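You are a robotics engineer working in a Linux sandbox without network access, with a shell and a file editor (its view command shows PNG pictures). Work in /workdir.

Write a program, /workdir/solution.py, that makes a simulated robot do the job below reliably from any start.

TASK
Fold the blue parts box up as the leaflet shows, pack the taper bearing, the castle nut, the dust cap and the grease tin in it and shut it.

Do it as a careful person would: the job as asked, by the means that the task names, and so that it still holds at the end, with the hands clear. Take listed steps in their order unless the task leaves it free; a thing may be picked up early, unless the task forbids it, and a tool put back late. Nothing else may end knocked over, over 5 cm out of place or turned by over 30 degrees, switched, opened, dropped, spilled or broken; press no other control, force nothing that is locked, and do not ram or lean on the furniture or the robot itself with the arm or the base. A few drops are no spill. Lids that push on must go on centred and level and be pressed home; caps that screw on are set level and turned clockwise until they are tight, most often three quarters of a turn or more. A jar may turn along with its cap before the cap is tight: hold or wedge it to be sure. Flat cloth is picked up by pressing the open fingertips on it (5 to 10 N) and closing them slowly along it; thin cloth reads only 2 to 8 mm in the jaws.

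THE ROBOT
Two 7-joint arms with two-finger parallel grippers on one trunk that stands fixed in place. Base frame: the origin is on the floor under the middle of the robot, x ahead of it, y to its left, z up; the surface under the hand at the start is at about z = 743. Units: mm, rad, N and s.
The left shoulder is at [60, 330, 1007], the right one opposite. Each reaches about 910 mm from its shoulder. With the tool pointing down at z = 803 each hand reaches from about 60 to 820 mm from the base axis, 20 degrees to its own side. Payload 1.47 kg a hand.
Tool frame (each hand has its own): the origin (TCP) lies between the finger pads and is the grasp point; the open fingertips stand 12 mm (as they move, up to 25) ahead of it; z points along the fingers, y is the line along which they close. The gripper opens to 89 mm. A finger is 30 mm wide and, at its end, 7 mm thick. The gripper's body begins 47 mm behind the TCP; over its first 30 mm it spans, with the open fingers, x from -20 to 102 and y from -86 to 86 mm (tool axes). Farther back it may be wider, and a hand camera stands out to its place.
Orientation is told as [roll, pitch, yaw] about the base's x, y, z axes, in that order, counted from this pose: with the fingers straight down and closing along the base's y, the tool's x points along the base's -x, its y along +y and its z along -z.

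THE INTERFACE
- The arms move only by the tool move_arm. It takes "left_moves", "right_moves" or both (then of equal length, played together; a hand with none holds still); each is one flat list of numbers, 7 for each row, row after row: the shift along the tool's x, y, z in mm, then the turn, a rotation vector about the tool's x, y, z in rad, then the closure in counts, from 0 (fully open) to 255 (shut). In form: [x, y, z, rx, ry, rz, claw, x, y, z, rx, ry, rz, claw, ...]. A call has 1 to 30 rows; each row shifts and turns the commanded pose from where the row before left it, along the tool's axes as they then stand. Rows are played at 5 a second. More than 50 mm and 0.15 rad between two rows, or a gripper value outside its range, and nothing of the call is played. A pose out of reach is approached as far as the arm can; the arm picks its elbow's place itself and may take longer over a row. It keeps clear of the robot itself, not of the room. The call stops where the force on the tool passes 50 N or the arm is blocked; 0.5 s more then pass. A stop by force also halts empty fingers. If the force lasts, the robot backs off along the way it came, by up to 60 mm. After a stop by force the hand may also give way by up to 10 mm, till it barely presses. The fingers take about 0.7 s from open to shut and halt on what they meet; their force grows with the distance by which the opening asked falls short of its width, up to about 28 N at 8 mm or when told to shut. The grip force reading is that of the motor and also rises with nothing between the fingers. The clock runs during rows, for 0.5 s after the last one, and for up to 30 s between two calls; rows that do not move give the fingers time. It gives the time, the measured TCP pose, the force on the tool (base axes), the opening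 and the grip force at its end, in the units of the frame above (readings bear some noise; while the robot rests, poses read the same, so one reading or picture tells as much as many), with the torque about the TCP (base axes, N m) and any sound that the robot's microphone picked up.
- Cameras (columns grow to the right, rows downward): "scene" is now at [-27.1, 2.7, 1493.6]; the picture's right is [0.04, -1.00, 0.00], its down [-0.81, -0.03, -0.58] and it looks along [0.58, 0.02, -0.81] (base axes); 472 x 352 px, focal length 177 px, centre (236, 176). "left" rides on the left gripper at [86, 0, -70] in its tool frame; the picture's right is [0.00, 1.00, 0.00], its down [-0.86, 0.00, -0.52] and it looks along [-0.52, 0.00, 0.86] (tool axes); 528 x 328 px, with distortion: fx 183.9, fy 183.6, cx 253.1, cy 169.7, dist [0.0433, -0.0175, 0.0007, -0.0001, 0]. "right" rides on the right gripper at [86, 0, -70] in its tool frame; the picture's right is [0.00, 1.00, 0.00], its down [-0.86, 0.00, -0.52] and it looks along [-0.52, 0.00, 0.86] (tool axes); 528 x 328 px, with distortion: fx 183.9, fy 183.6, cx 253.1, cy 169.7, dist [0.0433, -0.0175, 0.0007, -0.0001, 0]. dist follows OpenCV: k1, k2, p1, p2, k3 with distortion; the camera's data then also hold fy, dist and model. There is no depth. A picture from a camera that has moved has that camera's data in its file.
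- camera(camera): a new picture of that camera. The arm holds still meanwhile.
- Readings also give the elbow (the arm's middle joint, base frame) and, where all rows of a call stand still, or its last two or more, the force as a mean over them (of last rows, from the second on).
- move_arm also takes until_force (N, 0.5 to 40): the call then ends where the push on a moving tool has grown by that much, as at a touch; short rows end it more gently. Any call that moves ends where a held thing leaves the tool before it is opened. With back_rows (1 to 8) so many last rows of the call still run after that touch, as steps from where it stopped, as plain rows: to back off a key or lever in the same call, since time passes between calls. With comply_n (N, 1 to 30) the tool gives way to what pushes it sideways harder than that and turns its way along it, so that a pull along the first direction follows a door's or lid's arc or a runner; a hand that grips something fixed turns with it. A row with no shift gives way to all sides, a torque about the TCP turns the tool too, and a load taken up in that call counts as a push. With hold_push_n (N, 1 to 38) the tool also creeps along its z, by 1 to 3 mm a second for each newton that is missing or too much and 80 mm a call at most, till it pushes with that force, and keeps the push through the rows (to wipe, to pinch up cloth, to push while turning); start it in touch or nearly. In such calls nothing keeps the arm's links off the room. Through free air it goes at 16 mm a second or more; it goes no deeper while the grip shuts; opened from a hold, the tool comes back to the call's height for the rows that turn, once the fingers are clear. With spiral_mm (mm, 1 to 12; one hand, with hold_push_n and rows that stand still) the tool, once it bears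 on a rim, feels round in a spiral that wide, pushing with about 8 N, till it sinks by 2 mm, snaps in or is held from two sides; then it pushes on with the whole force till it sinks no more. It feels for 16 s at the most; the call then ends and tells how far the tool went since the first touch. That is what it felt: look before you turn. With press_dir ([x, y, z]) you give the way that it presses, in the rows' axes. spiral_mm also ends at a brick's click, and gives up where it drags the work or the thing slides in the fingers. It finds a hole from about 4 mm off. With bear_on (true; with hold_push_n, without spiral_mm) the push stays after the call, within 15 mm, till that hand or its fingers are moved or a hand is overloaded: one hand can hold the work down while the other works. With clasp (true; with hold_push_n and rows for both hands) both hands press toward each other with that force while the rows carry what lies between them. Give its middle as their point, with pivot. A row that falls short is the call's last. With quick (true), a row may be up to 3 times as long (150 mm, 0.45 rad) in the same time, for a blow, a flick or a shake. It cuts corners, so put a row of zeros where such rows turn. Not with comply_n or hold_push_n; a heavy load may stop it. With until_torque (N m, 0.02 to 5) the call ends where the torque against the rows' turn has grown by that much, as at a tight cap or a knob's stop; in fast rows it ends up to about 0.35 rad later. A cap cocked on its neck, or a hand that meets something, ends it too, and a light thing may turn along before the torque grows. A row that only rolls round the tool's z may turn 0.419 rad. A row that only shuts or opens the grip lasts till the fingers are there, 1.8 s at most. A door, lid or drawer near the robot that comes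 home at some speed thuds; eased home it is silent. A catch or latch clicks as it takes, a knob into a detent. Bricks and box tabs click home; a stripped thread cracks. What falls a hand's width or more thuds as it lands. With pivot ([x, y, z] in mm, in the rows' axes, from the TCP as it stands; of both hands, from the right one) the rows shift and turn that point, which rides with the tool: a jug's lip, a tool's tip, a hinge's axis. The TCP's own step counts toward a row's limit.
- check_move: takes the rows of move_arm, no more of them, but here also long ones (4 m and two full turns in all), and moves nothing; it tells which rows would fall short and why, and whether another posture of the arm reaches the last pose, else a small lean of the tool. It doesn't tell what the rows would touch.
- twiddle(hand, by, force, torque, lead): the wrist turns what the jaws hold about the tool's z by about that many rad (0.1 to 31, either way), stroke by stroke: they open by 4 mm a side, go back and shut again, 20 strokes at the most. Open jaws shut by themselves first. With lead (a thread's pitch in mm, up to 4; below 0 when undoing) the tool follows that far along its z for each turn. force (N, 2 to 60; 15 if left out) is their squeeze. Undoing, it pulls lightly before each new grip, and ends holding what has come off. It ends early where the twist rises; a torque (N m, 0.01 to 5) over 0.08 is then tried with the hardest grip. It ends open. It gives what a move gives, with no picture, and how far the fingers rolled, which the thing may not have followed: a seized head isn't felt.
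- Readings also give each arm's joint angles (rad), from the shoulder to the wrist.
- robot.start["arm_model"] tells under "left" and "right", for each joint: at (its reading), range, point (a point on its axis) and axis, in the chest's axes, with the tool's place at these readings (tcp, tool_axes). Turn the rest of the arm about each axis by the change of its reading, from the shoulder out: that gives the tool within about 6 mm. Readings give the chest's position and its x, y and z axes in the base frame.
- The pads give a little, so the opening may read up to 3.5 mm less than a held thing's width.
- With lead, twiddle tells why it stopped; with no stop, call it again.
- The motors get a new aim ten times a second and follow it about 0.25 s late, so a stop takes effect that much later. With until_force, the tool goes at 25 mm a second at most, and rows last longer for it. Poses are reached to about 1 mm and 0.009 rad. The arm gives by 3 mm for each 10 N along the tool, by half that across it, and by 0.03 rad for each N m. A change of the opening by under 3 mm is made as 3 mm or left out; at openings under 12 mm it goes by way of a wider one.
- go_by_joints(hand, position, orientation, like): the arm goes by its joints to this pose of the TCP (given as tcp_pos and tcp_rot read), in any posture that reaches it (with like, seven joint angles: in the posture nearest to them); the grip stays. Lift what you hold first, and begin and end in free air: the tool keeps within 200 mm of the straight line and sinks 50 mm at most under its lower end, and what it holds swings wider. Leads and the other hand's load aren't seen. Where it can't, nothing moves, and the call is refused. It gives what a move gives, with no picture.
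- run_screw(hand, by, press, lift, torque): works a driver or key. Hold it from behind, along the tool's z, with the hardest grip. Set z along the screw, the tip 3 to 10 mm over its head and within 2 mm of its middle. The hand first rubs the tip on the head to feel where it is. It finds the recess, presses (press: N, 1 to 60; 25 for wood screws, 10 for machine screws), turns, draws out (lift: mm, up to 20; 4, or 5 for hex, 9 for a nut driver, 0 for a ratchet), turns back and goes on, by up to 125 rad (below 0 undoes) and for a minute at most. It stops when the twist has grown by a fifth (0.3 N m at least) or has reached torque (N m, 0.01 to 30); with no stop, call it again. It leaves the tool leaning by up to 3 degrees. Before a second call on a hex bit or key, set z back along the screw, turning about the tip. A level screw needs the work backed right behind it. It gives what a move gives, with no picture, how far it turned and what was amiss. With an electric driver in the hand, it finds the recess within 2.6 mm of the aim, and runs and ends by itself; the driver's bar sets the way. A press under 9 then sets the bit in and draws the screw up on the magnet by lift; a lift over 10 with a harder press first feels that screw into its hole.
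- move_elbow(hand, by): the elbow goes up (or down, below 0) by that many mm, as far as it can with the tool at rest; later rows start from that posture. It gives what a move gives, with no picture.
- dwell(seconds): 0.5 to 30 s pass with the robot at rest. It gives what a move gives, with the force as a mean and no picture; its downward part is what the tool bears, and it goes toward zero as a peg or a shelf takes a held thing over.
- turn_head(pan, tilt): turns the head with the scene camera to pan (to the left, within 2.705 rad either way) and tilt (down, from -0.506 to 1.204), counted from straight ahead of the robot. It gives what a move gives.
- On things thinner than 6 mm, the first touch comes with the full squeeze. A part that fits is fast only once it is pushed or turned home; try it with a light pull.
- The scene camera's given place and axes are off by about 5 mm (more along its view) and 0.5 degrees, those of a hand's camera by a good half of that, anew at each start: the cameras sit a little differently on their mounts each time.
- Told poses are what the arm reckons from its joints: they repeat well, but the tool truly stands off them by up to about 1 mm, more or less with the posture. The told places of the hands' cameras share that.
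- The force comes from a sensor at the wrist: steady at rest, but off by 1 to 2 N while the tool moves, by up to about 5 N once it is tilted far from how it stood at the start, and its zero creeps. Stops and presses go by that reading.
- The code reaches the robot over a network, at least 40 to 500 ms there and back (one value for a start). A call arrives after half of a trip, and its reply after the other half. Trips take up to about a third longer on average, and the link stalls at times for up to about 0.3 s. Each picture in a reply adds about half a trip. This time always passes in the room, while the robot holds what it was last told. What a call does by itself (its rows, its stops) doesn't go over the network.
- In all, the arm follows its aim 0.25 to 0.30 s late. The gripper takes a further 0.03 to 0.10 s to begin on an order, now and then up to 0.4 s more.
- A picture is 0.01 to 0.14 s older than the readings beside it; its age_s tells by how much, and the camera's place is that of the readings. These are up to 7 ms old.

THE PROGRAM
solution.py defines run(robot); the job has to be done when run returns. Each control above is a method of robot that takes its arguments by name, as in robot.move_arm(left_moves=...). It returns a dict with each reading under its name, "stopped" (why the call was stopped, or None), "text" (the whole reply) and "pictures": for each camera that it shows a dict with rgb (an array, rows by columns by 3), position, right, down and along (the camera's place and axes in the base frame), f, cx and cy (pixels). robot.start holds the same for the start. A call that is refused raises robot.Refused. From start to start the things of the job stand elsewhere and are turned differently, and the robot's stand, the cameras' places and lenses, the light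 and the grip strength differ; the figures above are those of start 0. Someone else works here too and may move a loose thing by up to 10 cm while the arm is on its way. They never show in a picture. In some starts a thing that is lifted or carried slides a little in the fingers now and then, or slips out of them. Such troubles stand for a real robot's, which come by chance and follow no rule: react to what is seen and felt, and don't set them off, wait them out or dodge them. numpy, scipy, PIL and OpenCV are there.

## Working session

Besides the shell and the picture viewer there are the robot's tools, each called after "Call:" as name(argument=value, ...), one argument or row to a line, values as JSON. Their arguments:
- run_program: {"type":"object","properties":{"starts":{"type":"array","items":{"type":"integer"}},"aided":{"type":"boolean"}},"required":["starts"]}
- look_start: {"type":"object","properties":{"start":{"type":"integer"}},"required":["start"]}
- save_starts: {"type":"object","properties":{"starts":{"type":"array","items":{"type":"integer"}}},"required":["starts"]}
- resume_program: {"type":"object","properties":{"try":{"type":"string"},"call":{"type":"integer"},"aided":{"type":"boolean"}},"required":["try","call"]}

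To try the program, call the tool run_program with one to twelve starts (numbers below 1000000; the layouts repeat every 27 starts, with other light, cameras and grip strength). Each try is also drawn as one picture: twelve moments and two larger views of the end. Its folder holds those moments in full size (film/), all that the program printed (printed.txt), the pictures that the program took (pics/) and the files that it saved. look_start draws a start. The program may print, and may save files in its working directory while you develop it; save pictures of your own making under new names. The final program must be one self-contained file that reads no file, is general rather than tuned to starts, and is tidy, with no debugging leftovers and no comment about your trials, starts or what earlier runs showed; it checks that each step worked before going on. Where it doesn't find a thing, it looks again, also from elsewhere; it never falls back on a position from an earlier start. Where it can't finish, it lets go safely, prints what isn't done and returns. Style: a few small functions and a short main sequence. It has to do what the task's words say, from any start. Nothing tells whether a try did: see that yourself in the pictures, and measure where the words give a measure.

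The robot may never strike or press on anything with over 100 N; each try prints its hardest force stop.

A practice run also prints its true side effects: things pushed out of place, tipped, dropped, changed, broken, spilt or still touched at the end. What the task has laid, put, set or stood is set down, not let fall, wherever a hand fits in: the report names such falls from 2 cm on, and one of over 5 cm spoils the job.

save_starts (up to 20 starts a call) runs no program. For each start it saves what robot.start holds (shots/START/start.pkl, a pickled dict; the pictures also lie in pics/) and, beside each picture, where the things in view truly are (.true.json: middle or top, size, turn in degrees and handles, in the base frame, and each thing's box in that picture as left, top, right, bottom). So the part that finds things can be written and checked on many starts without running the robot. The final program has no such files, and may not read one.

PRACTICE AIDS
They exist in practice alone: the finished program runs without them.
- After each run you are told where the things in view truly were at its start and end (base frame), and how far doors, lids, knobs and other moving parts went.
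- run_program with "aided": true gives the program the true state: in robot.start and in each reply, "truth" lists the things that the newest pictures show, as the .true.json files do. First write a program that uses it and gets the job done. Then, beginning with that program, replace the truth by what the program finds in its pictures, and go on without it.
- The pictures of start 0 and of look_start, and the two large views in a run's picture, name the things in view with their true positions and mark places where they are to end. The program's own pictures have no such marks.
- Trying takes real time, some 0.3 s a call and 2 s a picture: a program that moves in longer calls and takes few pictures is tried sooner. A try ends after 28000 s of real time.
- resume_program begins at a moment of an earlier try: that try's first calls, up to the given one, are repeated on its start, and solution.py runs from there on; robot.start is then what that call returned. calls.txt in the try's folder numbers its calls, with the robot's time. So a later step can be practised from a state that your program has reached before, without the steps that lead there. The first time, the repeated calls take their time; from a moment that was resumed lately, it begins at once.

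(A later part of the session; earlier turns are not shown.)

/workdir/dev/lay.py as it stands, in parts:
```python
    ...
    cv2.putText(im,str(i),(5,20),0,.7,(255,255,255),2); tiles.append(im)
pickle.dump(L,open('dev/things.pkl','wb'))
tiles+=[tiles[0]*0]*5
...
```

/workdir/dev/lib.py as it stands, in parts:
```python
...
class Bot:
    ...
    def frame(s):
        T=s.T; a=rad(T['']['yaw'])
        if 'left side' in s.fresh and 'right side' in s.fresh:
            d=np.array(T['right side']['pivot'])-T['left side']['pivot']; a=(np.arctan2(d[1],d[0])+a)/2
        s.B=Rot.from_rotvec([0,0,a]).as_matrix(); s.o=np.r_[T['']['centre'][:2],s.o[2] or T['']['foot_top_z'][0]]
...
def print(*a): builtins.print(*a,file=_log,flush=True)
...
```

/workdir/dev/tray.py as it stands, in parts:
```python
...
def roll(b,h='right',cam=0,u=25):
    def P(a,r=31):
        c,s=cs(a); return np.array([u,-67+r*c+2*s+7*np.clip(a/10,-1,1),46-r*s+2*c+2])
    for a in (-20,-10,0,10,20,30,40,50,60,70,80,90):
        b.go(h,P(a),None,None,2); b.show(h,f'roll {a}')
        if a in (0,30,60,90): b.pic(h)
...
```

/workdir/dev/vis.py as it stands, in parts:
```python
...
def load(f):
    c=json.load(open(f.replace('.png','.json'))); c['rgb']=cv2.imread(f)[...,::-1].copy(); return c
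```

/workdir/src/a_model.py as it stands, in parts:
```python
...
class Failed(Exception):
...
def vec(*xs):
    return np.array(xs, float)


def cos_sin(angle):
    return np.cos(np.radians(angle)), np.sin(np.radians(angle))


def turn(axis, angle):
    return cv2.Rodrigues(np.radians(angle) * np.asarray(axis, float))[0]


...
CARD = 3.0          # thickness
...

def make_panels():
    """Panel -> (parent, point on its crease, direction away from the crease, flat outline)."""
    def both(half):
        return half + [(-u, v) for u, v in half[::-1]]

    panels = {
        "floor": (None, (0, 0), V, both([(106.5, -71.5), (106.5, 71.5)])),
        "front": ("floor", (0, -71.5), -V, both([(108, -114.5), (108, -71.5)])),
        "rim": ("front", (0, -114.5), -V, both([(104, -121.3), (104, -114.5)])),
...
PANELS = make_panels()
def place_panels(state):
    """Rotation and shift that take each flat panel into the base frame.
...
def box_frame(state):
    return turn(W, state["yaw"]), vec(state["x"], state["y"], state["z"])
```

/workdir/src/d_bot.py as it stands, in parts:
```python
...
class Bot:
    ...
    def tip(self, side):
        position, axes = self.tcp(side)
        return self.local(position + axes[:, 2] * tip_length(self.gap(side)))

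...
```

```bash
cd /workdir && cat > src/b_vision.py <<'E'


# ---------------------------------------------------------------- seeing the box

def project(cam, state, points):
    """Pixels of base-frame points, allowing for the camera's mounting error (mm and degrees)."""
    error = vec(*(state[cam["name"], i] for i in range(6)))
    axes = np.array([cam["right"], cam["down"], cam["along"]])
    p = ((points - cam["position"]) @ axes.T - error[:3]) @ turn(error[3:], 1)
    depth = np.maximum(p[..., 2], 5)
    x, y = p[..., 0] / depth, p[..., 1] / depth
    k1, k2, p1, p2, k3 = cam.get("dist", np.zeros(5))
    r2 = np.minimum(x * x + y * y, 4)
    k = 1 + r2 * (k1 + r2 * (k2 + r2 * k3)) + 2 * (p1 * y + p2 * x)
    return np.stack([cam["cx"] + cam["f"] * (x * k + p2 * r2),
                     cam["cy"] + cam.get("fy", cam["f"]) * (y * k + p1 * r2)], -1) - 0.5


def sample(image, pixels):
    pixels = np.clip(pixels, -9, 9999).astype(np.float32)
    return cv2.remap(image, pixels[..., 0], pixels[..., 1], cv2.INTER_LINEAR)


def blueness(rgb):
    """Well above 0 on the card, below 0 on the wooden table, near 0 on the robot."""
    rgb = rgb.astype(np.float32)
    return (rgb[..., 2] - rgb[..., 0]) / (rgb[..., 2] + rgb[..., 0] + 20)


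def card_votes(cam):
    """1 where a pixel shows card, -1 where it shows table, 0 where it tells nothing."""
    blue = blueness(cam["rgb"])
    return (blue > 0.12).astype(np.float32) - (blue < -0.12)


def faces(cam, state, placed):
    """For each panel: the flat corners of the face that is turned to the camera, and their pixels."""
    for name, (_, _, _, outline) in PANELS.items():
        R, t = placed[name]
        upper = (cam["position"] - t) @ R[:, 2] > CARD / 2
        corners = np.array([(u, v, CARD * upper) for u, v in outline])[::1 if upper else -1]
        border = np.linspace(corners, np.roll(corners, -1, 0), 4, endpoint=False, axis=1).reshape(-1, 3)
        yield name, corners, project(cam, state, border @ R.T + t)


def silhouette(cam, state):
    mask = np.zeros(cam["rgb"].shape[:2], np.float32)
    for _, _, pixels in faces(cam, state, place_panels(state)):
        cv2.fillPoly(mask, [np.round(pixels * 8).astype(np.int32)], 1, shift=3)
    return mask


def search(views, state, choices):
    """The one of these changes to the state under which the model covers the card best."""
    votes = [card_votes(cam) for cam in views]
    scores = np.array([sum(np.vdot(silhouette(cam, state | change), vote) for cam, vote in zip(views, votes))
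                       for change in choices])
    return choices[np.argmax(scores > scores.max() - 25)]


def match_edges(cam, state, reach):
    """Pairs points on the model's outline with the nearest step from blue to table colour.

    Returns a list of (panel, flat points, pixels found, normals)."""
    mask, placed = silhouette(cam, state), place_panels(state)
    rgb = cv2.GaussianBlur(cam["rgb"].astype(np.float32), (0, 0), 0.7)
    blue, level = blueness(rgb), rgb[..., 2] - rgb[..., 0]
    steps = np.arange(-reach - 2, reach + 2.1, 0.5)
    matches = []
    for name, corners, _ in faces(cam, state, placed):
        R, t = placed[name]
        points, ahead = [], []
        for a, b in zip(corners, np.roll(corners, -1, 0)):
            n = int(np.linalg.norm(b - a) / 6)
            points += [a + (b - a) * i / (n + 1) for i in range(1, n + 1)]
            ahead += [(b - a) / (n + 1)] * n
        points = np.array(points)
        at = project(cam, state, points @ R.T + t)
        along = project(cam, state, (points + ahead) @ R.T + t) - at
        normal = along[:, ::-1] * (-1, 1) / (np.linalg.norm(along, axis=1, keepdims=True) + 1e-9)
        keep = sample(mask, at[:, None] + normal[:, None] * vec(2, 3.5, 5, 7)[:, None]).max(1) < 0.3
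        keep &= ((at > 4) & (at < vec(*mask.shape[::-1]) - 5)).all(1)
        line = at[:, None] + normal[:, None] * steps[:, None]
        colour, height = sample(blue, line), sample(level, line)
        drop = (height[:, 2:-6] - height[:, 6:-2]).clip(0)
        valid = (colour[:, :-8] > 0.1) & (colour[:, 8:] < -0.04)
        best = (drop * valid * (1 - 0.3 * abs(steps[4:-4]) / reach)).argmax(1)
        weight = drop ** 2 * (abs(np.arange(drop.shape[1]) - best[:, None]) <= 4) + 1e-9
        found = at + normal * ((weight @ steps[4:-4]) / weight.sum(1))[:, None]
        keep &= valid.any(1)
        if keep.any():
            matches.append((name, points[keep], found[keep], normal[keep]))
    return matches


def edge_errors(views, matches, state):
    placed, errors = place_panels(state), [[]]
    for cam, own in zip(views, matches):
        if own:
            points = np.vstack([p @ placed[name][0].T + placed[name][1] for name, p, _, _ in own])
            found, normal = (np.vstack([match[i] for match in own]) for i in (2, 3))
            errors.append(((project(cam, state, points) - found) * normal).sum(1))
    return np.concatenate(errors)


def refine(views, state, slack):
    """Fits the model's outline to the pictures; slack tells what may change, and by about how much.

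    Returns the changes and the number of outline points that then fit."""
    def changed(x):
        return {key: state[key] + by * slack[key] for key, by in zip(slack, x)}

    def errors(x):
        return np.r_[edge_errors(views, matches, state | changed(x)), x]

    x = np.zeros(len(slack))
    for reach in (8, 4, 2):
        matches = [match_edges(cam, state | changed(x), reach) for cam in views]
        x = least_squares(errors, x, loss="cauchy", f_scale=reach / 3, ftol=1e-3).x
    return changed(x), (abs(edge_errors(views, matches, state | changed(x))) < 1.5).sum()


def follow(views, state):
    """Walks the model to where the box lies now."""
    for size in (16, 16, 16, 16, 16, 16, 16, 16, 8, 8, 8, 4, 4, 4):
        moves = [{key: state[key] + sign * size * unit}
                 for key, unit in (("x", 1), ("y", 1), ("yaw", 0.4)) for sign in (-1, 1)]
        state.update(search(views, state, [{}] + moves))
E
cat > dev/t2.py <<'E'
exec(open('src/a_model.py').read()+open('src/b_vision.py').read())
import pickle,glob
poses=pickle.load(open('dev/poses.pkl','rb'))
rows=[]
for n in (10,12,20,26):
    vs=pickle.load(open(f'runs/040_start{n}/views.pkl','rb')); z=poses[n%27][0][2]
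    st=defaultdict(float); X,Y=np.meshgrid(np.arange(1000,200,-3.),np.arange(780,-780,-3.),indexing='ij'); G=np.stack([X,Y,X*0+z],-1)
    rows.append(np.hstack([sample(c['rgb'],project(c,st,G)) for c in (vs[1],vs[0],vs[2])]))
cv2.imwrite('dev/m.png',np.vstack(rows)[...,::-1])
E
python3 dev/t2.py; python3 --version
```

```text
Python 3.13.15
```

View /workdir/dev/m.png

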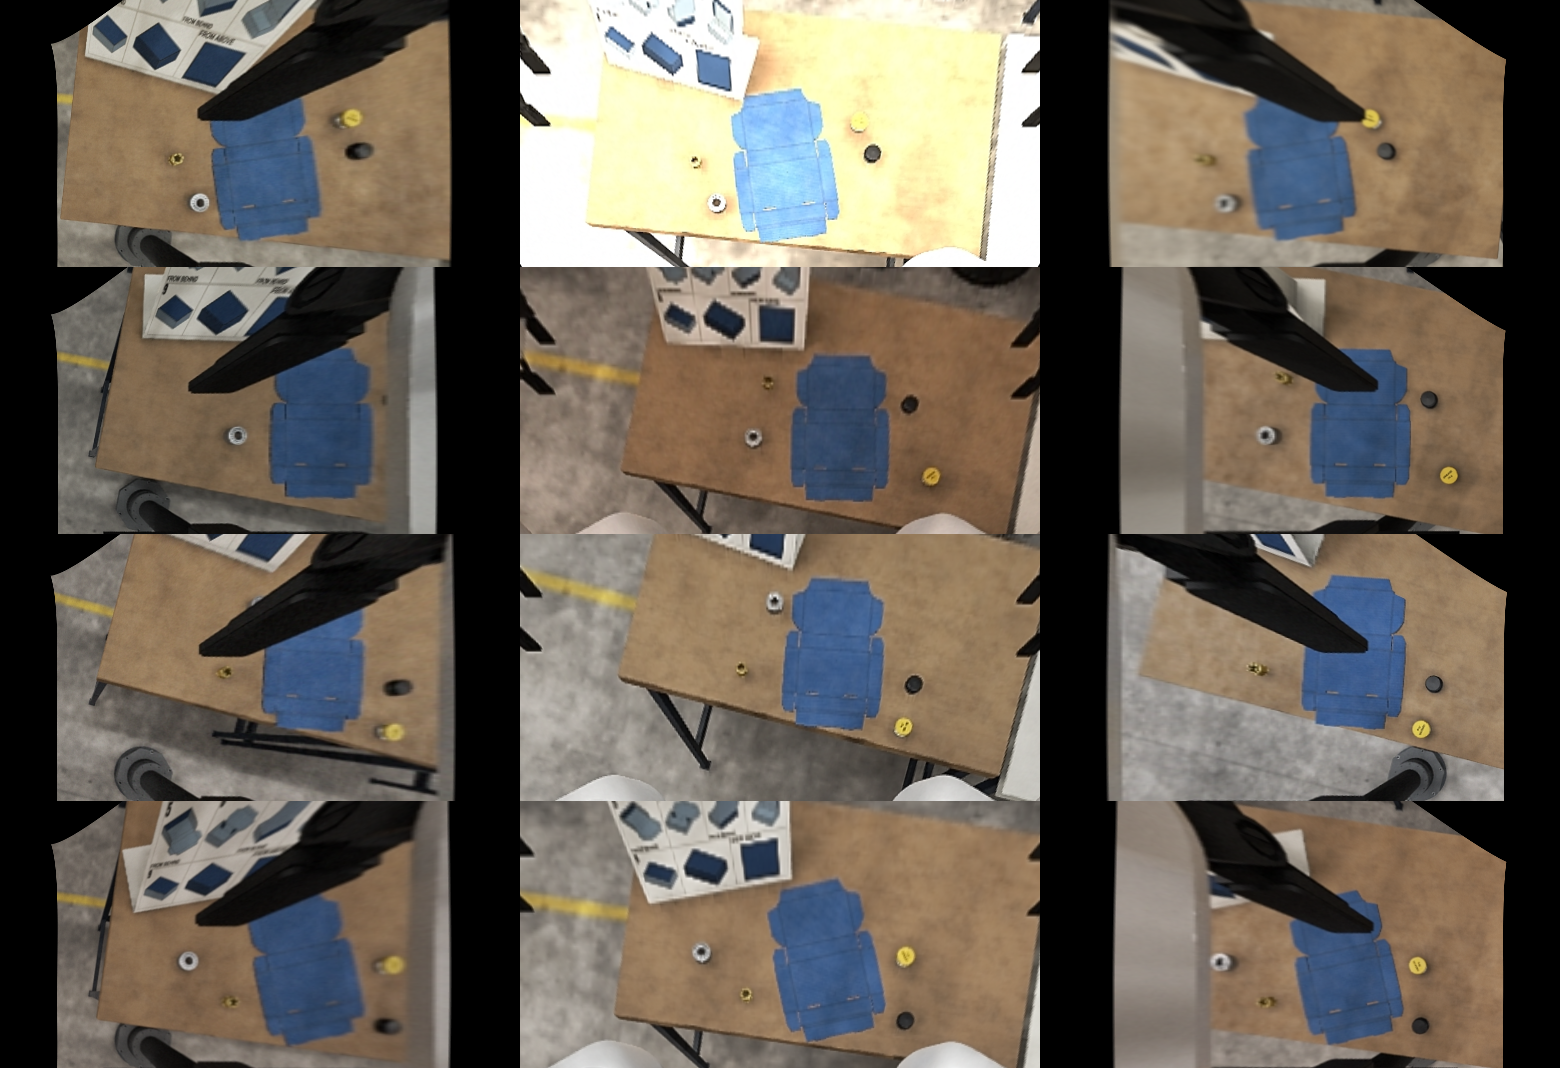

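```bash
cd /workdir && cat > dev/t3.py <<'E'
exec(open('src/a_model.py').read()+open('src/b_vision.py').read())
import pickle,glob
np.set_printoptions(precision=2,suppress=True,linewidth=200)
A=[]
cams=[c for f in glob.glob('runs/040*/views.pkl') for c in pickle.load(open(f,'rb'))]
poses=pickle.load(open('dev/poses.pkl','rb'))
def stat(c,n):
    o,u,v=poses[n%27]; st=defaultdict(float); g=np.mgrid[-1:1:20j,-1:1:20j].reshape(2,1,-1).transpose(1,2,0)
    card=np.median(sample(c['rgb'],project(c,st,o+g[...,:1]*100*u+g[...,1:]*100*v))[0],0)
    t=sample(c['rgb'],project(c,st,o+g[...,:1]*330*u+g[...,1:]*120*v))[0]; t=t[blueness(t)<-.13]
    if len(t)<40 or blueness(card)<.1: return
    t=np.median(t,0); A.append([t[1],blueness(t),np.log(t[0]/t[1]),np.log(t[2]/t[1]),card[2],blueness(card),blueness(card)-blueness(t)])
for f in glob.glob('runs/040*/views.pkl'):
    for c in pickle.load(open(f,'rb')): stat(c,int(f.split('start')[1].split('/')[0]))
for i in range(27):
    for n,c in pickle.load(open(f'shots/{i}/start.pkl','rb'))['pictures'].items(): stat(dict(c,name=n),i)
print(len(A)); print(np.percentile(A,[0,3,16,50,84,97,100],axis=0))
E
python3 dev/t3.py; grep -n -i "drag\|hold_push" dev/e[1-5].py | head -20
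```

```text
115
[[ 77.    -0.28   0.01  -0.35  84.     0.23   0.37]
 [ 87.84  -0.26   0.15  -0.34  97.84   0.27   0.53]
 [ 96.24  -0.24   0.18  -0.31 107.62   0.3    0.54]
 [109.    -0.22   0.21  -0.28 121.     0.33   0.55]
 [121.76  -0.2    0.24  -0.25 137.76   0.35   0.56]
 [139.38  -0.16   0.27  -0.22 163.48   0.38   0.56]
 [253.    -0.15   0.29  -0.17 254.     0.4    0.57]]
dev/e2.py:8:    b.move(left=[(b.tip('left'),)]*5,hold_push_n=20,bear_on=True); b.show('left')
dev/e3.py:3:    b.move(left=[(b.tip('left'),)]*5,hold_push_n=36,bear_on=True); b.show('left')
dev/e4.py:5:    b.move(left=[(t,)]*5,hold_push_n=34,bear_on=True,press_dir=[float(x) for x in R.T@b.B@np.array([-0.23,-0.42,-1])]); b.show('left')
```

Call:
save_starts(
  starts=[100,101,102,103,104,105,106,107,108,109,110,111,112,113,114,115,116,117,118,119],
)

```text
shots/100: start.pkl, pics/000_scene.true.json, pics/000_right.true.json, pics/000_left.true.json
shots/101: start.pkl, pics/000_scene.true.json, pics/000_right.true.json, pics/000_left.true.json
shots/102: start.pkl, pics/000_scene.true.json, pics/000_right.true.json, pics/000_left.true.json
shots/103: start.pkl, pics/000_scene.true.json, pics/000_right.true.json, pics/000_left.true.json
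shots/104: start.pkl, pics/000_scene.true.json, pics/000_right.true.json, pics/000_left.true.json
shots/105: start.pkl, pics/000_scene.true.json, pics/000_right.true.json, pics/000_left.true.json
shots/106: start.pkl, pics/000_scene.true.json, pics/000_right.true.json, pics/000_left.true.json
shots/107: start.pkl, pics/000_scene.true.json, pics/000_right.true.json, pics/000_left.true.json
shots/108: start.pkl, pics/000_scene.true.json, pics/000_right.true.json, pics/000_left.true.json
shots/109: start.pkl, pics/000_scene.true.json, pics/000_right.true.json, pics/000_left.true.json
shots/110: start.pkl, pics/000_scene.true.json, pics/000_right.true.json, pics/000_left.true.json
shots/111: start.pkl, pics/000_scene.true.json, pics/000_right.true.json, pics/000_left.true.json
shots/112: start.pkl, pics/000_scene.true.json, pics/000_right.true.json, pics/000_left.true.json
shots/113: start.pkl, pics/000_scene.true.json, pics/000_right.true.json, pics/000_left.true.json
shots/114: start.pkl, pics/000_scene.true.json, pics/000_right.true.json, pics/000_left.true.json
shots/115: start.pkl, pics/000_scene.true.json, pics/000_right.true.json, pics/000_left.true.json
shots/116: start.pkl, pics/000_scene.true.json, pics/000_right.true.json, pics/000_left.true.json
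shots/117: start.pkl, pics/000_scene.true.json, pics/000_right.true.json, pics/000_left.true.json
shots/118: start.pkl, pics/000_scene.true.json, pics/000_right.true.json, pics/000_left.true.json
shots/119: start.pkl, pics/000_scene.true.json, pics/000_right.true.json, pics/000_left.true.json
```

Call:
save_starts(
  starts=[120,121,122,123,124,125,126,127,128,129,130,131,132,133,134,135,136,137,138,139],
)

```text
shots/120: start.pkl, pics/000_scene.true.json, pics/000_right.true.json, pics/000_left.true.json
shots/121: start.pkl, pics/000_scene.true.json, pics/000_right.true.json, pics/000_left.true.json
shots/122: start.pkl, pics/000_scene.true.json, pics/000_right.true.json, pics/000_left.true.json
shots/123: start.pkl, pics/000_scene.true.json, pics/000_right.true.json, pics/000_left.true.json
shots/124: start.pkl, pics/000_scene.true.json, pics/000_right.true.json, pics/000_left.true.json
shots/125: start.pkl, pics/000_scene.true.json, pics/000_right.true.json, pics/000_left.true.json
shots/126: start.pkl, pics/000_scene.true.json, pics/000_right.true.json, pics/000_left.true.json
shots/127: start.pkl, pics/000_scene.true.json, pics/000_right.true.json, pics/000_left.true.json
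shots/128: start.pkl, pics/000_scene.true.json, pics/000_right.true.json, pics/000_left.true.json
shots/129: start.pkl, pics/000_scene.true.json, pics/000_right.true.json, pics/000_left.true.json
shots/130: start.pkl, pics/000_scene.true.json, pics/000_right.true.json, pics/000_left.true.json
shots/131: start.pkl, pics/000_scene.true.json, pics/000_right.true.json, pics/000_left.true.json
shots/132: start.pkl, pics/000_scene.true.json, pics/000_right.true.json, pics/000_left.true.json
shots/133: start.pkl, pics/000_scene.true.json, pics/000_right.true.json, pics/000_left.true.json
shots/134: start.pkl, pics/000_scene.true.json, pics/000_right.true.json, pics/000_left.true.json
shots/135: start.pkl, pics/000_scene.true.json, pics/000_right.true.json, pics/000_left.true.json
shots/136: start.pkl, pics/000_scene.true.json, pics/000_right.true.json, pics/000_left.true.json
shots/137: start.pkl, pics/000_scene.true.json, pics/000_right.true.json, pics/000_left.true.json
shots/138: start.pkl, pics/000_scene.true.json, pics/000_right.true.json, pics/000_left.true.json
shots/139: start.pkl, pics/000_scene.true.json, pics/000_right.true.json, pics/000_left.true.json
```

```bash
cd /workdir && cat > dev/t4.py <<'E'
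import pickle,glob,numpy as np,cv2
L=[];P=[]
for f in glob.glob('shots/*/start.pkl'):
    s=pickle.load(open(f,'rb')); P.append(np.r_[s['left_tcp_pos'],s['right_tcp_pos'],s['left_tcp_rot'],s['right_tcp_rot']])
    for n,c in s['pictures'].items():
        im=c['rgb']; L.append((np.median(im),(im.max(-1)>250).mean().round(2),f.split('/')[1],n,im))
L.sort(key=lambda t:t[0]); print([t[:4] for t in L[:4]],[t[:4] for t in L[-8:]]); print(np.min(P,0),np.max(P,0))
T=[cv2.resize(t[4],(400,260)) for t in L[:3]+L[-5:]]
cv2.imwrite('dev/m.png',np.vstack([np.hstack(T[:4]),np.hstack(T[4:])])[...,::-1])
E
python3 dev/t4.py | sed 's/np.float64//g'
```

```text
[((76.0), (0.0), '103', 'right'), ((77.0), (0.0), '137', 'right'), ((78.0), (0.0), '134', 'right'), ((79.0), (0.0), '8', 'left')] [((125.0), (0.01), '121', 'scene'), ((125.0), (0.0), '20', 'left'), ((129.0), (0.0), '132', 'left'), ((129.0), (0.0), '11', 'right'), ((139.0), (0.17), '119', 'right'), ((151.0), (0.05), '0', 'left'), ((158.0), (0.2), '120', 'scene'), ((253.0), (0.64), '10', 'scene')]
[ 3.620e+02  2.200e+01  9.754e+02  2.885e+02 -6.185e+02  9.710e+02
 -5.000e-03 -2.000e-03 -3.000e-03 -5.000e-03 -2.000e-03 -4.000e-03] [5.3710e+02 7.5000e+02 1.0909e+03 5.9230e+02 1.3200e+01 1.0817e+03
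 2.0000e-03 3.0000e-03 5.0000e-03 5.0000e-03 2.0000e-03 2.0000e-03]
```

View /workdir/dev/m.png

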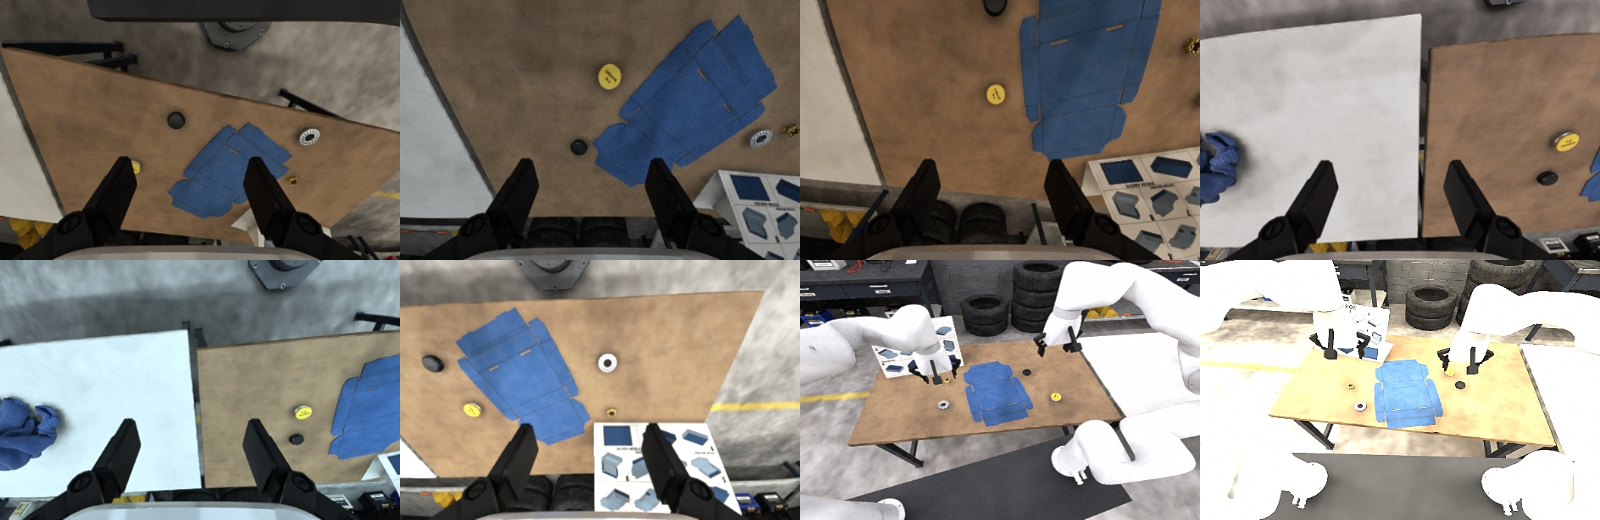

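```bash
cd /workdir && cat > src/c_table.py <<'E'


# ---------------------------------------------------------------- seeing the table

CELL = 2.5
CELLS = np.mgrid[150:1100:CELL, -850:850:CELL].transpose(1, 2, 0)   # x and y of a map of the table
PART_HEIGHT = 18

Part = namedtuple("Part", "place radius")


def disc(radius):
    return cv2.getStructuringElement(cv2.MORPH_ELLIPSE, (2 * round(radius / CELL) + 1,) * 2)


def opened(mask, radius):
    return cv2.morphologyEx(mask.astype(np.uint8), cv2.MORPH_OPEN, disc(radius)) > 0


def largest(mask):
    labels, _ = ndimage.label(mask)
    return mask & (labels == np.bincount(labels[mask], minlength=1).argmax())


def value_at(chart, points):
    index = np.round((np.asarray(points)[..., :2] - CELLS[0, 0]) / CELL).astype(int)
    index = index.clip(0, np.array(chart.shape) - 1)
    return chart[index[..., 0], index[..., 1]]


def from_above(cam, state, height):
    points = np.dstack([CELLS, np.full(CELLS.shape[:2], state["z"] + height)])
    return sample(cam["rgb"], project(cam, state, points)).astype(np.float32)


def bare(views, state, height):
    """The cells through which some picture shows nothing but wood or card."""
    seen = np.zeros(CELLS.shape[:2], bool)
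    near = np.linalg.norm(CELLS - (state["x"] + 100, state["y"]), axis=2) < 400
    for cam in views:
        rgb = from_above(cam, state, height)
        blue, (r, g, b) = blueness(rgb), np.log(rgb + 5).transpose(2, 0, 1)
        colour = np.dstack([(r - g) / 0.08, (b - g) / 0.13, g / 0.7])
        if (near & (blue < -0.12)).any():
            wood = np.median(colour[near & (blue < -0.12)], axis=0)
            seen |= (blue > 0.15) | (np.linalg.norm(colour - wood, axis=2) < 1) & (rgb.max(2) < 250)
    return seen


def find_blank(views, state):
    """Puts the flat model on the largest patch of card; tells whether there is one."""
    patch = largest(opened(sum(blueness(from_above(cam, state, CARD)) > 0.15 for cam in views) > 1, 10))
    if patch.sum() * CELL ** 2 < 40000:
        return False
    x, y = CELLS[patch].mean(0)
    state.update(search(views, state, [dict(x=x + 48 * cos_sin(yaw)[1], y=y - 48 * cos_sin(yaw)[0], yaw=yaw)
                                       for yaw in range(-270, 90, 8)]))
    follow(views, state)
    return True


def find_parts(views, state):
    """Round things of the parts' sizes that lie on wood or card, the clearest first."""
    seen = bare(views, state, PART_HEIGHT / 2)
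    things = ~opened(seen, 4)
    scores, radii = [], (17, 26)
    for radius in radii:
        distance = np.hypot(*np.mgrid[-40:41:CELL, -40:41:CELL])
        body, around = (radius - 14 < distance) & (distance < radius), abs(distance - radius - 6) < 5
        scores.append(cv2.filter2D(things.astype(np.float32), -1, body / body.sum() - around / around.sum()))
    best, parts = np.max(scores, 0), []
    while best.max() > 0.5:
        cell = np.unravel_index(best.argmax(), best.shape)
        close = np.linalg.norm(CELLS - CELLS[cell], axis=2) < 35
        middle = CELLS[close & (best > best[cell] - 0.1)].mean(0)
        parts.append(Part(vec(*middle, state["z"]), radii[np.argmax([score[cell] for score in scores])]))
        best[close] = 0
    return parts


def map_table(views, state, parts):
    """Two maps, in mm: how far each cell lies inside the table, and how far from the leaflet's stand."""
    top = bare(views, state, 0)
    for part in parts:
        top |= np.linalg.norm(CELLS - part.place[:2], axis=2) < part.radius + 4
    top = largest(opened(~opened(~top, 4), 40))
    whole = np.zeros(top.shape, np.uint8)
    cv2.fillConvexPoly(whole, cv2.convexHull(cv2.findNonZero(top.astype(np.uint8))), 1)
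    stand = opened((whole > 0) & ~top, 12) & (CELLS[..., 0] > 550)
    stand[-1] = True
    return tuple(CELL * ndimage.distance_transform_edt(mask) for mask in (top, ~stand))
E
cat > dev/t2.py <<'E'
exec(open('src/a_model.py').read()+open('src/b_vision.py').read()+open('src/c_table.py').read().replace("        best[close] = 0","        SC.append(best[cell].round(2)); best[close] = 0").replace("    return parts","    SC.append(best.max().round(2)); return parts"))
import pickle,glob,time
np.set_printoptions(precision=2,suppress=True,linewidth=200)
poses=pickle.load(open('dev/poses.pkl','rb')); things=pickle.load(open('dev/things.pkl','rb'))
T=[]
for n in (10,12,20,26,1,2,5,19,36,43,52,49):
    vs=pickle.load(open(f'runs/040_start{n}/views.pkl','rb')); o,u,v=poses[n%27]; SC=[]
    if n<27: vs+=[dict(c,name=k) for k,c in pickle.load(open(f'shots/{n}/start.pkl','rb'))['pictures'].items() if k!='scene']
    st=defaultdict(float,z=743); t0=time.time(); find_blank(vs,st); t1=time.time()
    ch,k=refine(vs,st,dict(x=20,y=20,z=10,yaw=5)); st.update(ch); t2=time.time()
    parts=find_parts(vs,st); inside,off=map_table(vs,st,parts)
    print(n,k,vec(st['x'],st['y'],st['z']+3,(st['yaw']-np.degrees(np.arctan2(u[1],u[0]))+180)%360-180)-np.r_[o,0],vec(t1-t0,t2-t1,time.time()-t2).round(1),np.array(SC),
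      [min((round(float(np.linalg.norm(p.place[:2]-t['centre'][:2])),1),p.radius,nm[-3:]) for nm,t in things[n%27].items()) for p in parts])
    im=from_above(vs[0],st,0)*.7; im[~bare(vs,st,9)]+=(70,0,0); im[(inside>0)&(inside<4)]=(0,255,0); im[(off>0)&(off<4)]=(255,0,255)
    im=im.clip(0,255).astype(np.uint8)
    for p in parts: cv2.circle(im,tuple(((p.place[:2]-CELLS[0,0])/CELL).round().astype(int)[::-1].tolist()),int(p.radius/CELL)+3,(255,255,0))
    T.append(cv2.resize(im[::-1,::-1],None,fx=.75,fy=.75,interpolation=cv2.INTER_AREA))
cv2.imwrite('dev/m.png',np.vstack([np.hstack(T[i:i+3]) for i in range(0,12,3)])[...,::-1])
E
python3 dev/t2.py
```

```text
10 818 [-0.44 -0.1   4.1  -0.09] [1.2 0.2 0.5] [0.9  0.82 0.79 0.77 0.66 0.61 0.59 0.51 0.49] [(1.3, 26, 'ing'), (0.7, 26, 'tin'), (0.8, 26, 'cap'), (2.3, 17, 'nut'), (243.0, 17, 'nut'), (251.9, 17, 'nut'), (403.6, 17, 'nut'), (298.2, 17, 'nut')]
12 909 [-0.88 -2.01 -0.74 -0.03] [1.2 0.2 0.6] [0.92 0.91 0.81 0.61 0.56 0.56 0.55 0.53 0.52 0.5 ] [(3.2, 26, 'tin'), (4.6, 26, 'ing'), (7.4, 17, 'cap'), (364.5, 17, 'cap'), (153.0, 17, 'nut'), (284.5, 17, 'nut'), (364.2, 26, 'nut'), (137.8, 26, 'nut'), (195.1, 26, 'nut')]
20 903 [-0.17 -0.89  1.63 -0.45] [1.3 0.2 0.5] [0.93 0.83 0.72 0.67 0.63 0.57 0.53 0.52 0.5 ] [(5.0, 26, 'ing'), (3.8, 26, 'tin'), (4.7, 17, 'cap'), (134.6, 17, 'ing'), (3.7, 17, 'nut'), (205.7, 26, 'ing'), (251.0, 17, 'ing'), (293.8, 17, 'ing')]
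26 768 [-0.87 -2.55  0.3  -0.32] [1.2 0.2 0.5] [0.87 0.72 0.65 0.65 0.64 0.62 0.57 0.55 0.51 0.5 ] [(7.5, 17, 'tin'), (6.9, 17, 'ing'), (356.8, 26, 'ing'), (2.7, 26, 'cap'), (201.6, 17, 'ing'), (400.3, 17, 'ing'), (431.2, 26, 'ing'), (243.7, 26, 'ing'), (207.8, 17, 'ing')]
1 945 [ 2.72 -0.15  2.27 -0.25] [1.1 0.2 0.4] [0.9  0.78 0.73 0.72 0.7  0.58 0.53 0.51 0.51 0.48] [(3.5, 26, 'ing'), (5.4, 26, 'tin'), (2.6, 26, 'cap'), (4.4, 17, 'nut'), (148.0, 17, 'let'), (83.2, 26, 'let'), (104.1, 17, 'nut'), (428.6, 17, 'tin'), (134.2, 17, 'nut')]
2 908 [ 0.4   0.34 -2.36 -0.14] [1.1 0.2 0.5] [0.82 0.75 0.73 0.59 0.58 0.58 0.55 0.53 0.53 0.51 0.48] [(6.6, 17, 'cap'), (5.4, 26, 'ing'), (2.5, 26, 'tin'), (138.0, 17, 'ing'), (181.2, 26, 'nut'), (3.5, 17, 'nut'), (296.1, 17, 'ing'), (279.8, 26, 'ing'), (390.1, 17, 'nut'), (200.6, 17, 'nut')]
5 754 [-0.55 -0.54 -3.73  0.19] [1.1 0.2 0.5] [0.92 0.82 0.76 0.69 0.6  0.53 0.53 0.51 0.5  0.5  0.48] [(3.4, 26, 'ing'), (1.6, 17, 'nut'), (4.8, 26, 'tin'), (1.3, 26, 'cap'), (244.3, 17, 'ing'), (327.4, 17, 'ing'), (257.6, 26, 'ing'), (383.1, 17, 'ing'), (294.0, 17, 'ing'), (340.8, 17, 'ing')]
19 904 [0.26 0.79 5.44 0.03] [1.1 0.2 0.5] [0.81 0.72 0.67 0.58 0.55 0.53 0.5  0.5 ] [(1.5, 26, 'ing'), (3.2, 26, 'tin'), (3.5, 17, 'cap'), (212.5, 17, 'nut'), (131.2, 26, 'nut'), (3.9, 17, 'nut'), (149.8, 17, 'nut')]
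36 513 [ 0.26  0.75 11.33 -0.1 ] [0.7 0.1 0.3] [0.92 0.87 0.85 0.8  0.67 0.56 0.52 0.5  0.47] [(2.7, 26, 'tin'), (2.6, 26, 'ing'), (4.0, 26, 'cap'), (4.9, 17, 'nut'), (72.6, 17, 'let'), (216.6, 17, 'let'), (210.5, 17, 'let'), (111.6, 17, 'let')]
43 449 [0.69 7.18 9.65 0.22] [0.7 0.1 0.3] [0.87 0.87 0.78 0.75 0.68 0.63 0.58 0.56 0.51 0.51 0.5 ] [(2.3, 26, 'ing'), (6.0, 26, 'tin'), (2.3, 26, 'cap'), (303.8, 17, 'ing'), (2.5, 17, 'nut'), (261.1, 26, 'ing'), (508.7, 26, 'ing'), (305.3, 17, 'tin'), (370.5, 17, 'ing'), (289.6, 17, 'tin')]
52 529 [0.91 2.34 7.84 0.14] [0.7 0.1 0.3] [0.84 0.82 0.81 0.71 0.64 0.54 0.49] [(2.0, 26, 'ing'), (4.3, 26, 'tin'), (1.6, 26, 'cap'), (2.0, 17, 'nut'), (132.1, 17, 'nut'), (129.5, 17, 'nut')]
49 553 [-4.22  1.31  8.07  0.07] [0.7 0.1 0.3] [0.84 0.84 0.81 0.8  0.61 0.53 0.53 0.51 0.5  0.5  0.5 ] [(3.2, 26, 'cap'), (2.1, 26, 'ing'), (4.7, 17, 'nut'), (2.7, 26, 'tin'), (326.2, 17, 'nut'), (283.1, 17, 'tin'), (376.9, 17, 'tin'), (166.8, 26, 'nut'), (363.6, 26, 'nut'), (501.5, 17, 'nut')]
```

View /workdir/dev/m.png

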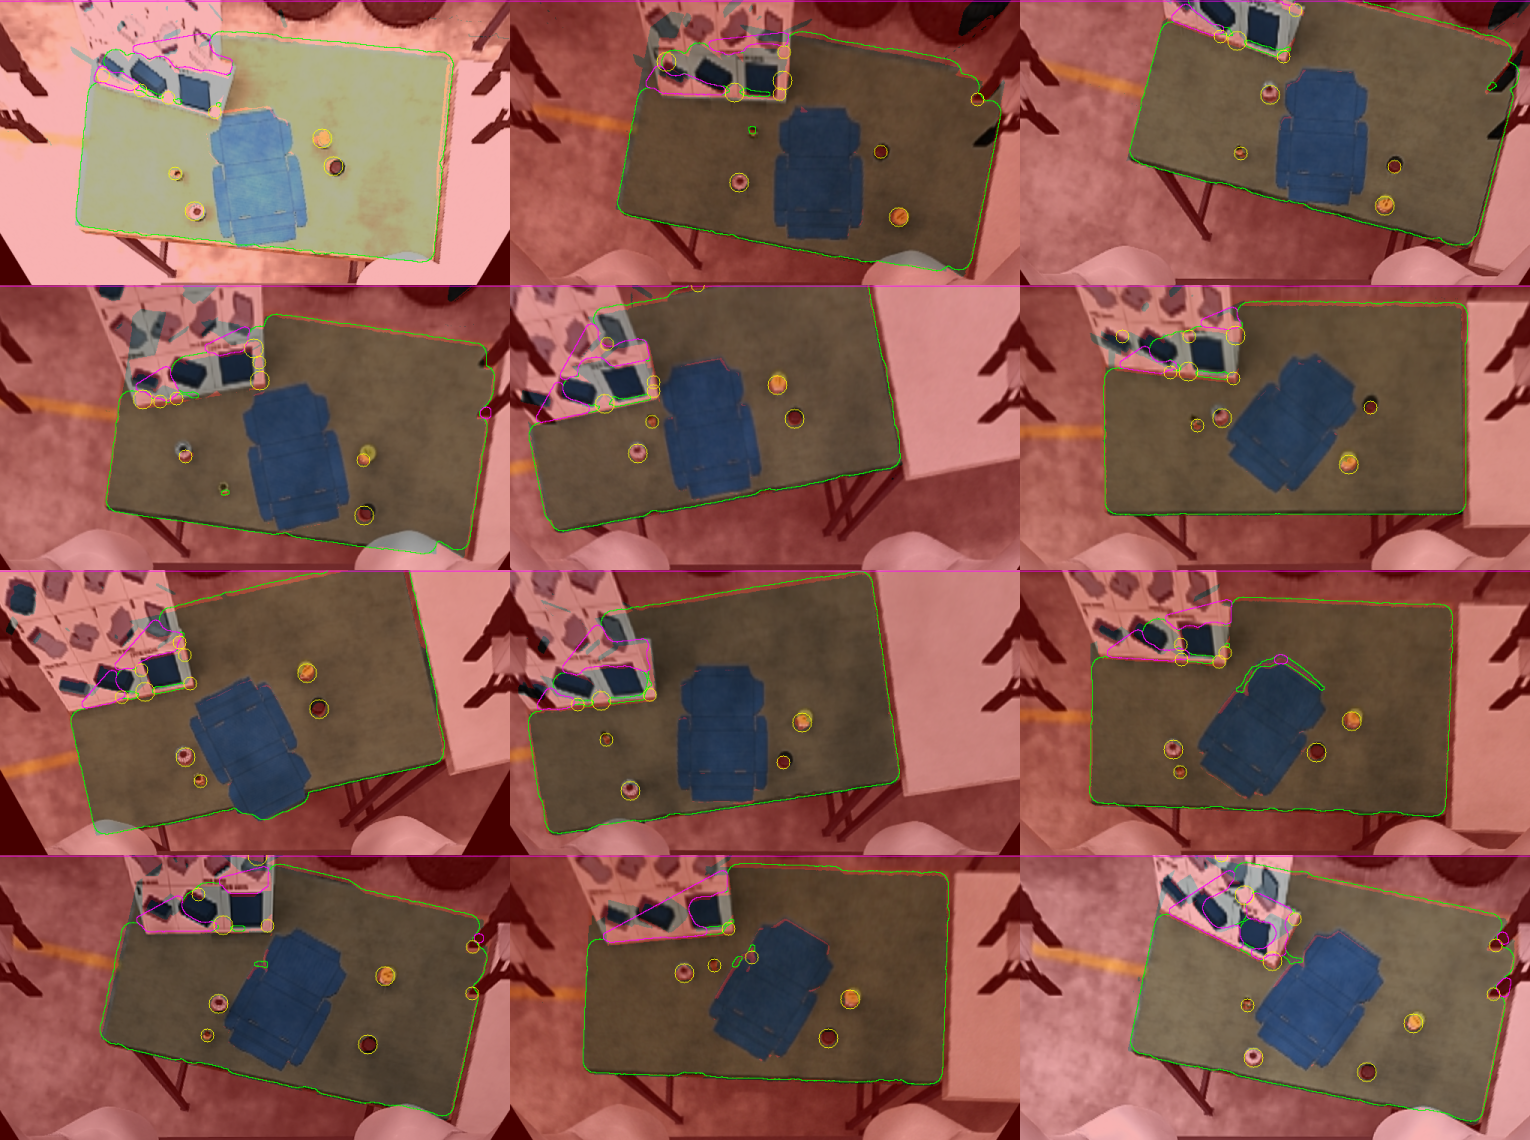

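```bash
cd /workdir && python3 - <<'E'
s=open('src/c_table.py').read()
a=s.index('def bare('); b=s.index('def find_blank'); c=s.index('def find_parts')
s=s[:a]+'''def bare(cam, state, height):
    """The cells at which the picture shows nothing but wood or the box."""
    rgb = from_above(cam, state, height)
    r, g, b = np.log(rgb + 5).transpose(2, 0, 1)
    colour = np.dstack([(r - g) / 0.08, (b - g) / 0.13, g / 0.7])
    brown = (blueness(rgb) < -0.12) & (distances((600, 0)) < 600)
    wood = np.linalg.norm(colour - np.median(colour[brown], axis=0), axis=2) < 1 if brown.any() else brown
    card = cv2.dilate(silhouette(cam, state), np.ones((21, 21))) * (blueness(cam["rgb"]) > 0.15)
    return wood | (from_above(dict(cam, rgb=cv2.dilate(card, np.ones((4, 4)))), state, height) > 0.5)


'''+s[b:c]+'''def map_table(views, state):
    """Two maps, in mm: how far each cell lies inside the table, and how far from the leaflet's stand."""
    from_head, *from_hands = (bare(cam, state, 0) for cam in views)
    top = largest(opened(ndimage.binary_fill_holes(~opened(~(from_head & np.any(from_hands, 0)), 8)), 40))
    corners = cv2.boxPoints(cv2.minAreaRect(cv2.findNonZero(np.uint8(top & ~covered([state], BLANK, 15)))))
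    whole = cv2.fillConvexPoly(np.zeros(top.shape, np.uint8), corners.round().astype(np.int32), 1) > 0
    stand = largest(opened(whole & ~from_head, 15) & (CELLS[..., 0] > 550))
    stand[-1] = True
    return tuple(CELL * ndimage.distance_transform_edt(mask) for mask in (whole, ~stand))


def roundness(cam, state):
    """How well a disc of a part's size stands out against wood or card, for each cell."""
    things = (~opened(bare(cam, state, PART_HEIGHT / 2), 4)).astype(np.float32)
    distance, scores = np.hypot(*np.mgrid[-45:46:CELL, -45:46:CELL]), []
    for radius in (15, 19, 24, 28, 32):
        body, around = abs(distance - radius + 7) < 7, abs(distance - radius - 7) < 5
        scores.append(cv2.filter2D(things, -1, body / body.sum() - around / around.sum()))
    return np.max(scores, 0)


def find_parts(views, state, where):
    """The middles of the parts that lie in these cells, the clearest first; two views have to agree."""
    scores = np.sort([ndimage.maximum_filter(roundness(cam, state), 4 if views[1:] else 1) for cam in views], 0)
    score, parts = scores[-2:][0] * where, []
    while score.max() > 0.62:
        close = distances(CELLS[np.unravel_index(score.argmax(), score.shape)]) < 32
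        parts.append(vec(*CELLS[close & (score > score.max() - 0.1)].mean(0), state["z"]))
        score[close] = 0
    return parts
'''
s=s.replace('''
Part = namedtuple("Part", "place radius")
''','''BLANK = [(104, -166), (150, -124), (150, 119), (138, 227), (85, 286)]    # right half of its outline
''')
s=s.replace('''def value_at(''','''def distances(point):
    return np.linalg.norm(CELLS - point[:2], axis=2)


def laid(half, state):
    """Base-frame corners of a shape that is given by its right half in the box's frame."""
    R, t = box_frame(state)
    return np.array(mirrored(half)) @ R[:2, :2].T + t[:2]


def covered(states, half, margin):
    """The cells within that margin of the shape, with the box in any of these states."""
    free = np.ones(CELLS.shape[:2], np.uint8)
    for state in states:
        cv2.fillPoly(free, [np.round((laid(half, state) - CELLS[0, 0]) / CELL).astype(np.int32)[:, ::-1]], 0)
    return CELL * ndimage.distance_transform_edt(free) <= margin


def value_at(''')
open('src/c_table.py','w').write(s)
s=open('src/a_model.py').read()
s=s.replace('''    def both(half):
        return half + [(-u, v) for u, v in half[::-1]]

''','').replace('def make_panels','''def mirrored(half):
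    return half + [(-u, v) for u, v in half[::-1]]


def make_panels''').replace('both(','mirrored(')
open('src/a_model.py','w').write(s)
s=open('dev/t2.py').read()
s=s.replace('"        best[close] = 0","        SC.append(best[cell].round(2)); best[close] = 0"','"        score[close] = 0","        SC.append(score.max()); score[close] = 0"').replace('best.max()','score.max()')
s=s.replace("parts=find_parts(vs,st); inside,off=map_table(vs,st,parts)","inside,off=map_table(vs,st); parts=find_parts(vs,st,(inside>10)&(off>15)); D[n]=(dict(st),inside,off,parts)").replace('T=[]','T=[];D={}')
s=s.replace('p.place','p').replace('p.radius,','').replace('int(p.radius/CELL)+3','14').replace('bare(vs,st,9)','bare(vs[0],st,9)')+"\npickle.dump(D,open('dev/maps.pkl','wb'))\n"
s=s.replace("print(n,k,vec(st['x'],st['y'],st['z']+3,(st['yaw']-np.degrees(np.arctan2(u[1],u[0]))+180)%360-180)-np.r_[o,0],vec(t1-t0,t2-t1,time.time()-t2).round(1),","print(n,round(time.time()-t2,1),").replace('fx=.75,fy=.75','fx=.6,fy=.6')
open('dev/t2.py','w').write(s)
E
python3 dev/t2.py
```

```text
10 0.8 [0.93 0.92 0.89 0.81 0.45] [(1.6, 'nut'), (2.8, 'cap'), (2.8, 'ing'), (5.0, 'tin')]
12 0.8 [0.98 0.94 0.91 0.8  0.46] [(1.0, 'tin'), (3.3, 'ing'), (2.0, 'cap'), (3.9, 'nut')]
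20 0.9 [0.96 0.93 0.9  0.85 0.61] [(2.5, 'tin'), (0.9, 'cap'), (1.8, 'nut'), (4.2, 'ing')]
26 0.9 [0.95 0.91 0.89 0.89 0.45] [(5.2, 'tin'), (3.9, 'ing'), (4.4, 'nut'), (6.0, 'cap')]
1 0.9 [0.95 0.95 0.93 0.81 0.4 ] [(4.6, 'nut'), (5.1, 'ing'), (0.9, 'cap'), (10.3, 'tin')]
2 0.9 [0.92 0.9  0.9  0.86 0.5 ] [(4.0, 'nut'), (3.3, 'tin'), (2.8, 'cap'), (7.4, 'ing')]
5 0.8 [0.96 0.94 0.9  0.89 0.54] [(0.4, 'ing'), (3.7, 'nut'), (8.7, 'tin'), (4.1, 'cap')]
19 0.9 [0.93 0.92 0.9  0.9  0.54] [(1.0, 'nut'), (9.6, 'tin'), (4.9, 'ing'), (2.5, 'cap')]
36 0.6 [0.91 0.87 0.8  0.75 0.56] [(3.3, 'nut'), (4.1, 'ing'), (7.3, 'tin'), (2.7, 'cap')]
43 0.6 [0.89 0.86 0.84 0.62 0.52] [(4.2, 'cap'), (6.8, 'tin'), (2.3, 'nut'), (7.0, 'ing')]
52 0.6 [0.89 0.88 0.84 0.69 0.38] [(2.6, 'cap'), (2.3, 'ing'), (8.6, 'tin'), (2.9, 'nut')]
49 0.5 [0.91 0.9  0.85 0.82 0.52] [(2.4, 'cap'), (2.0, 'tin'), (0.5, 'ing'), (4.2, 'nut')]
```

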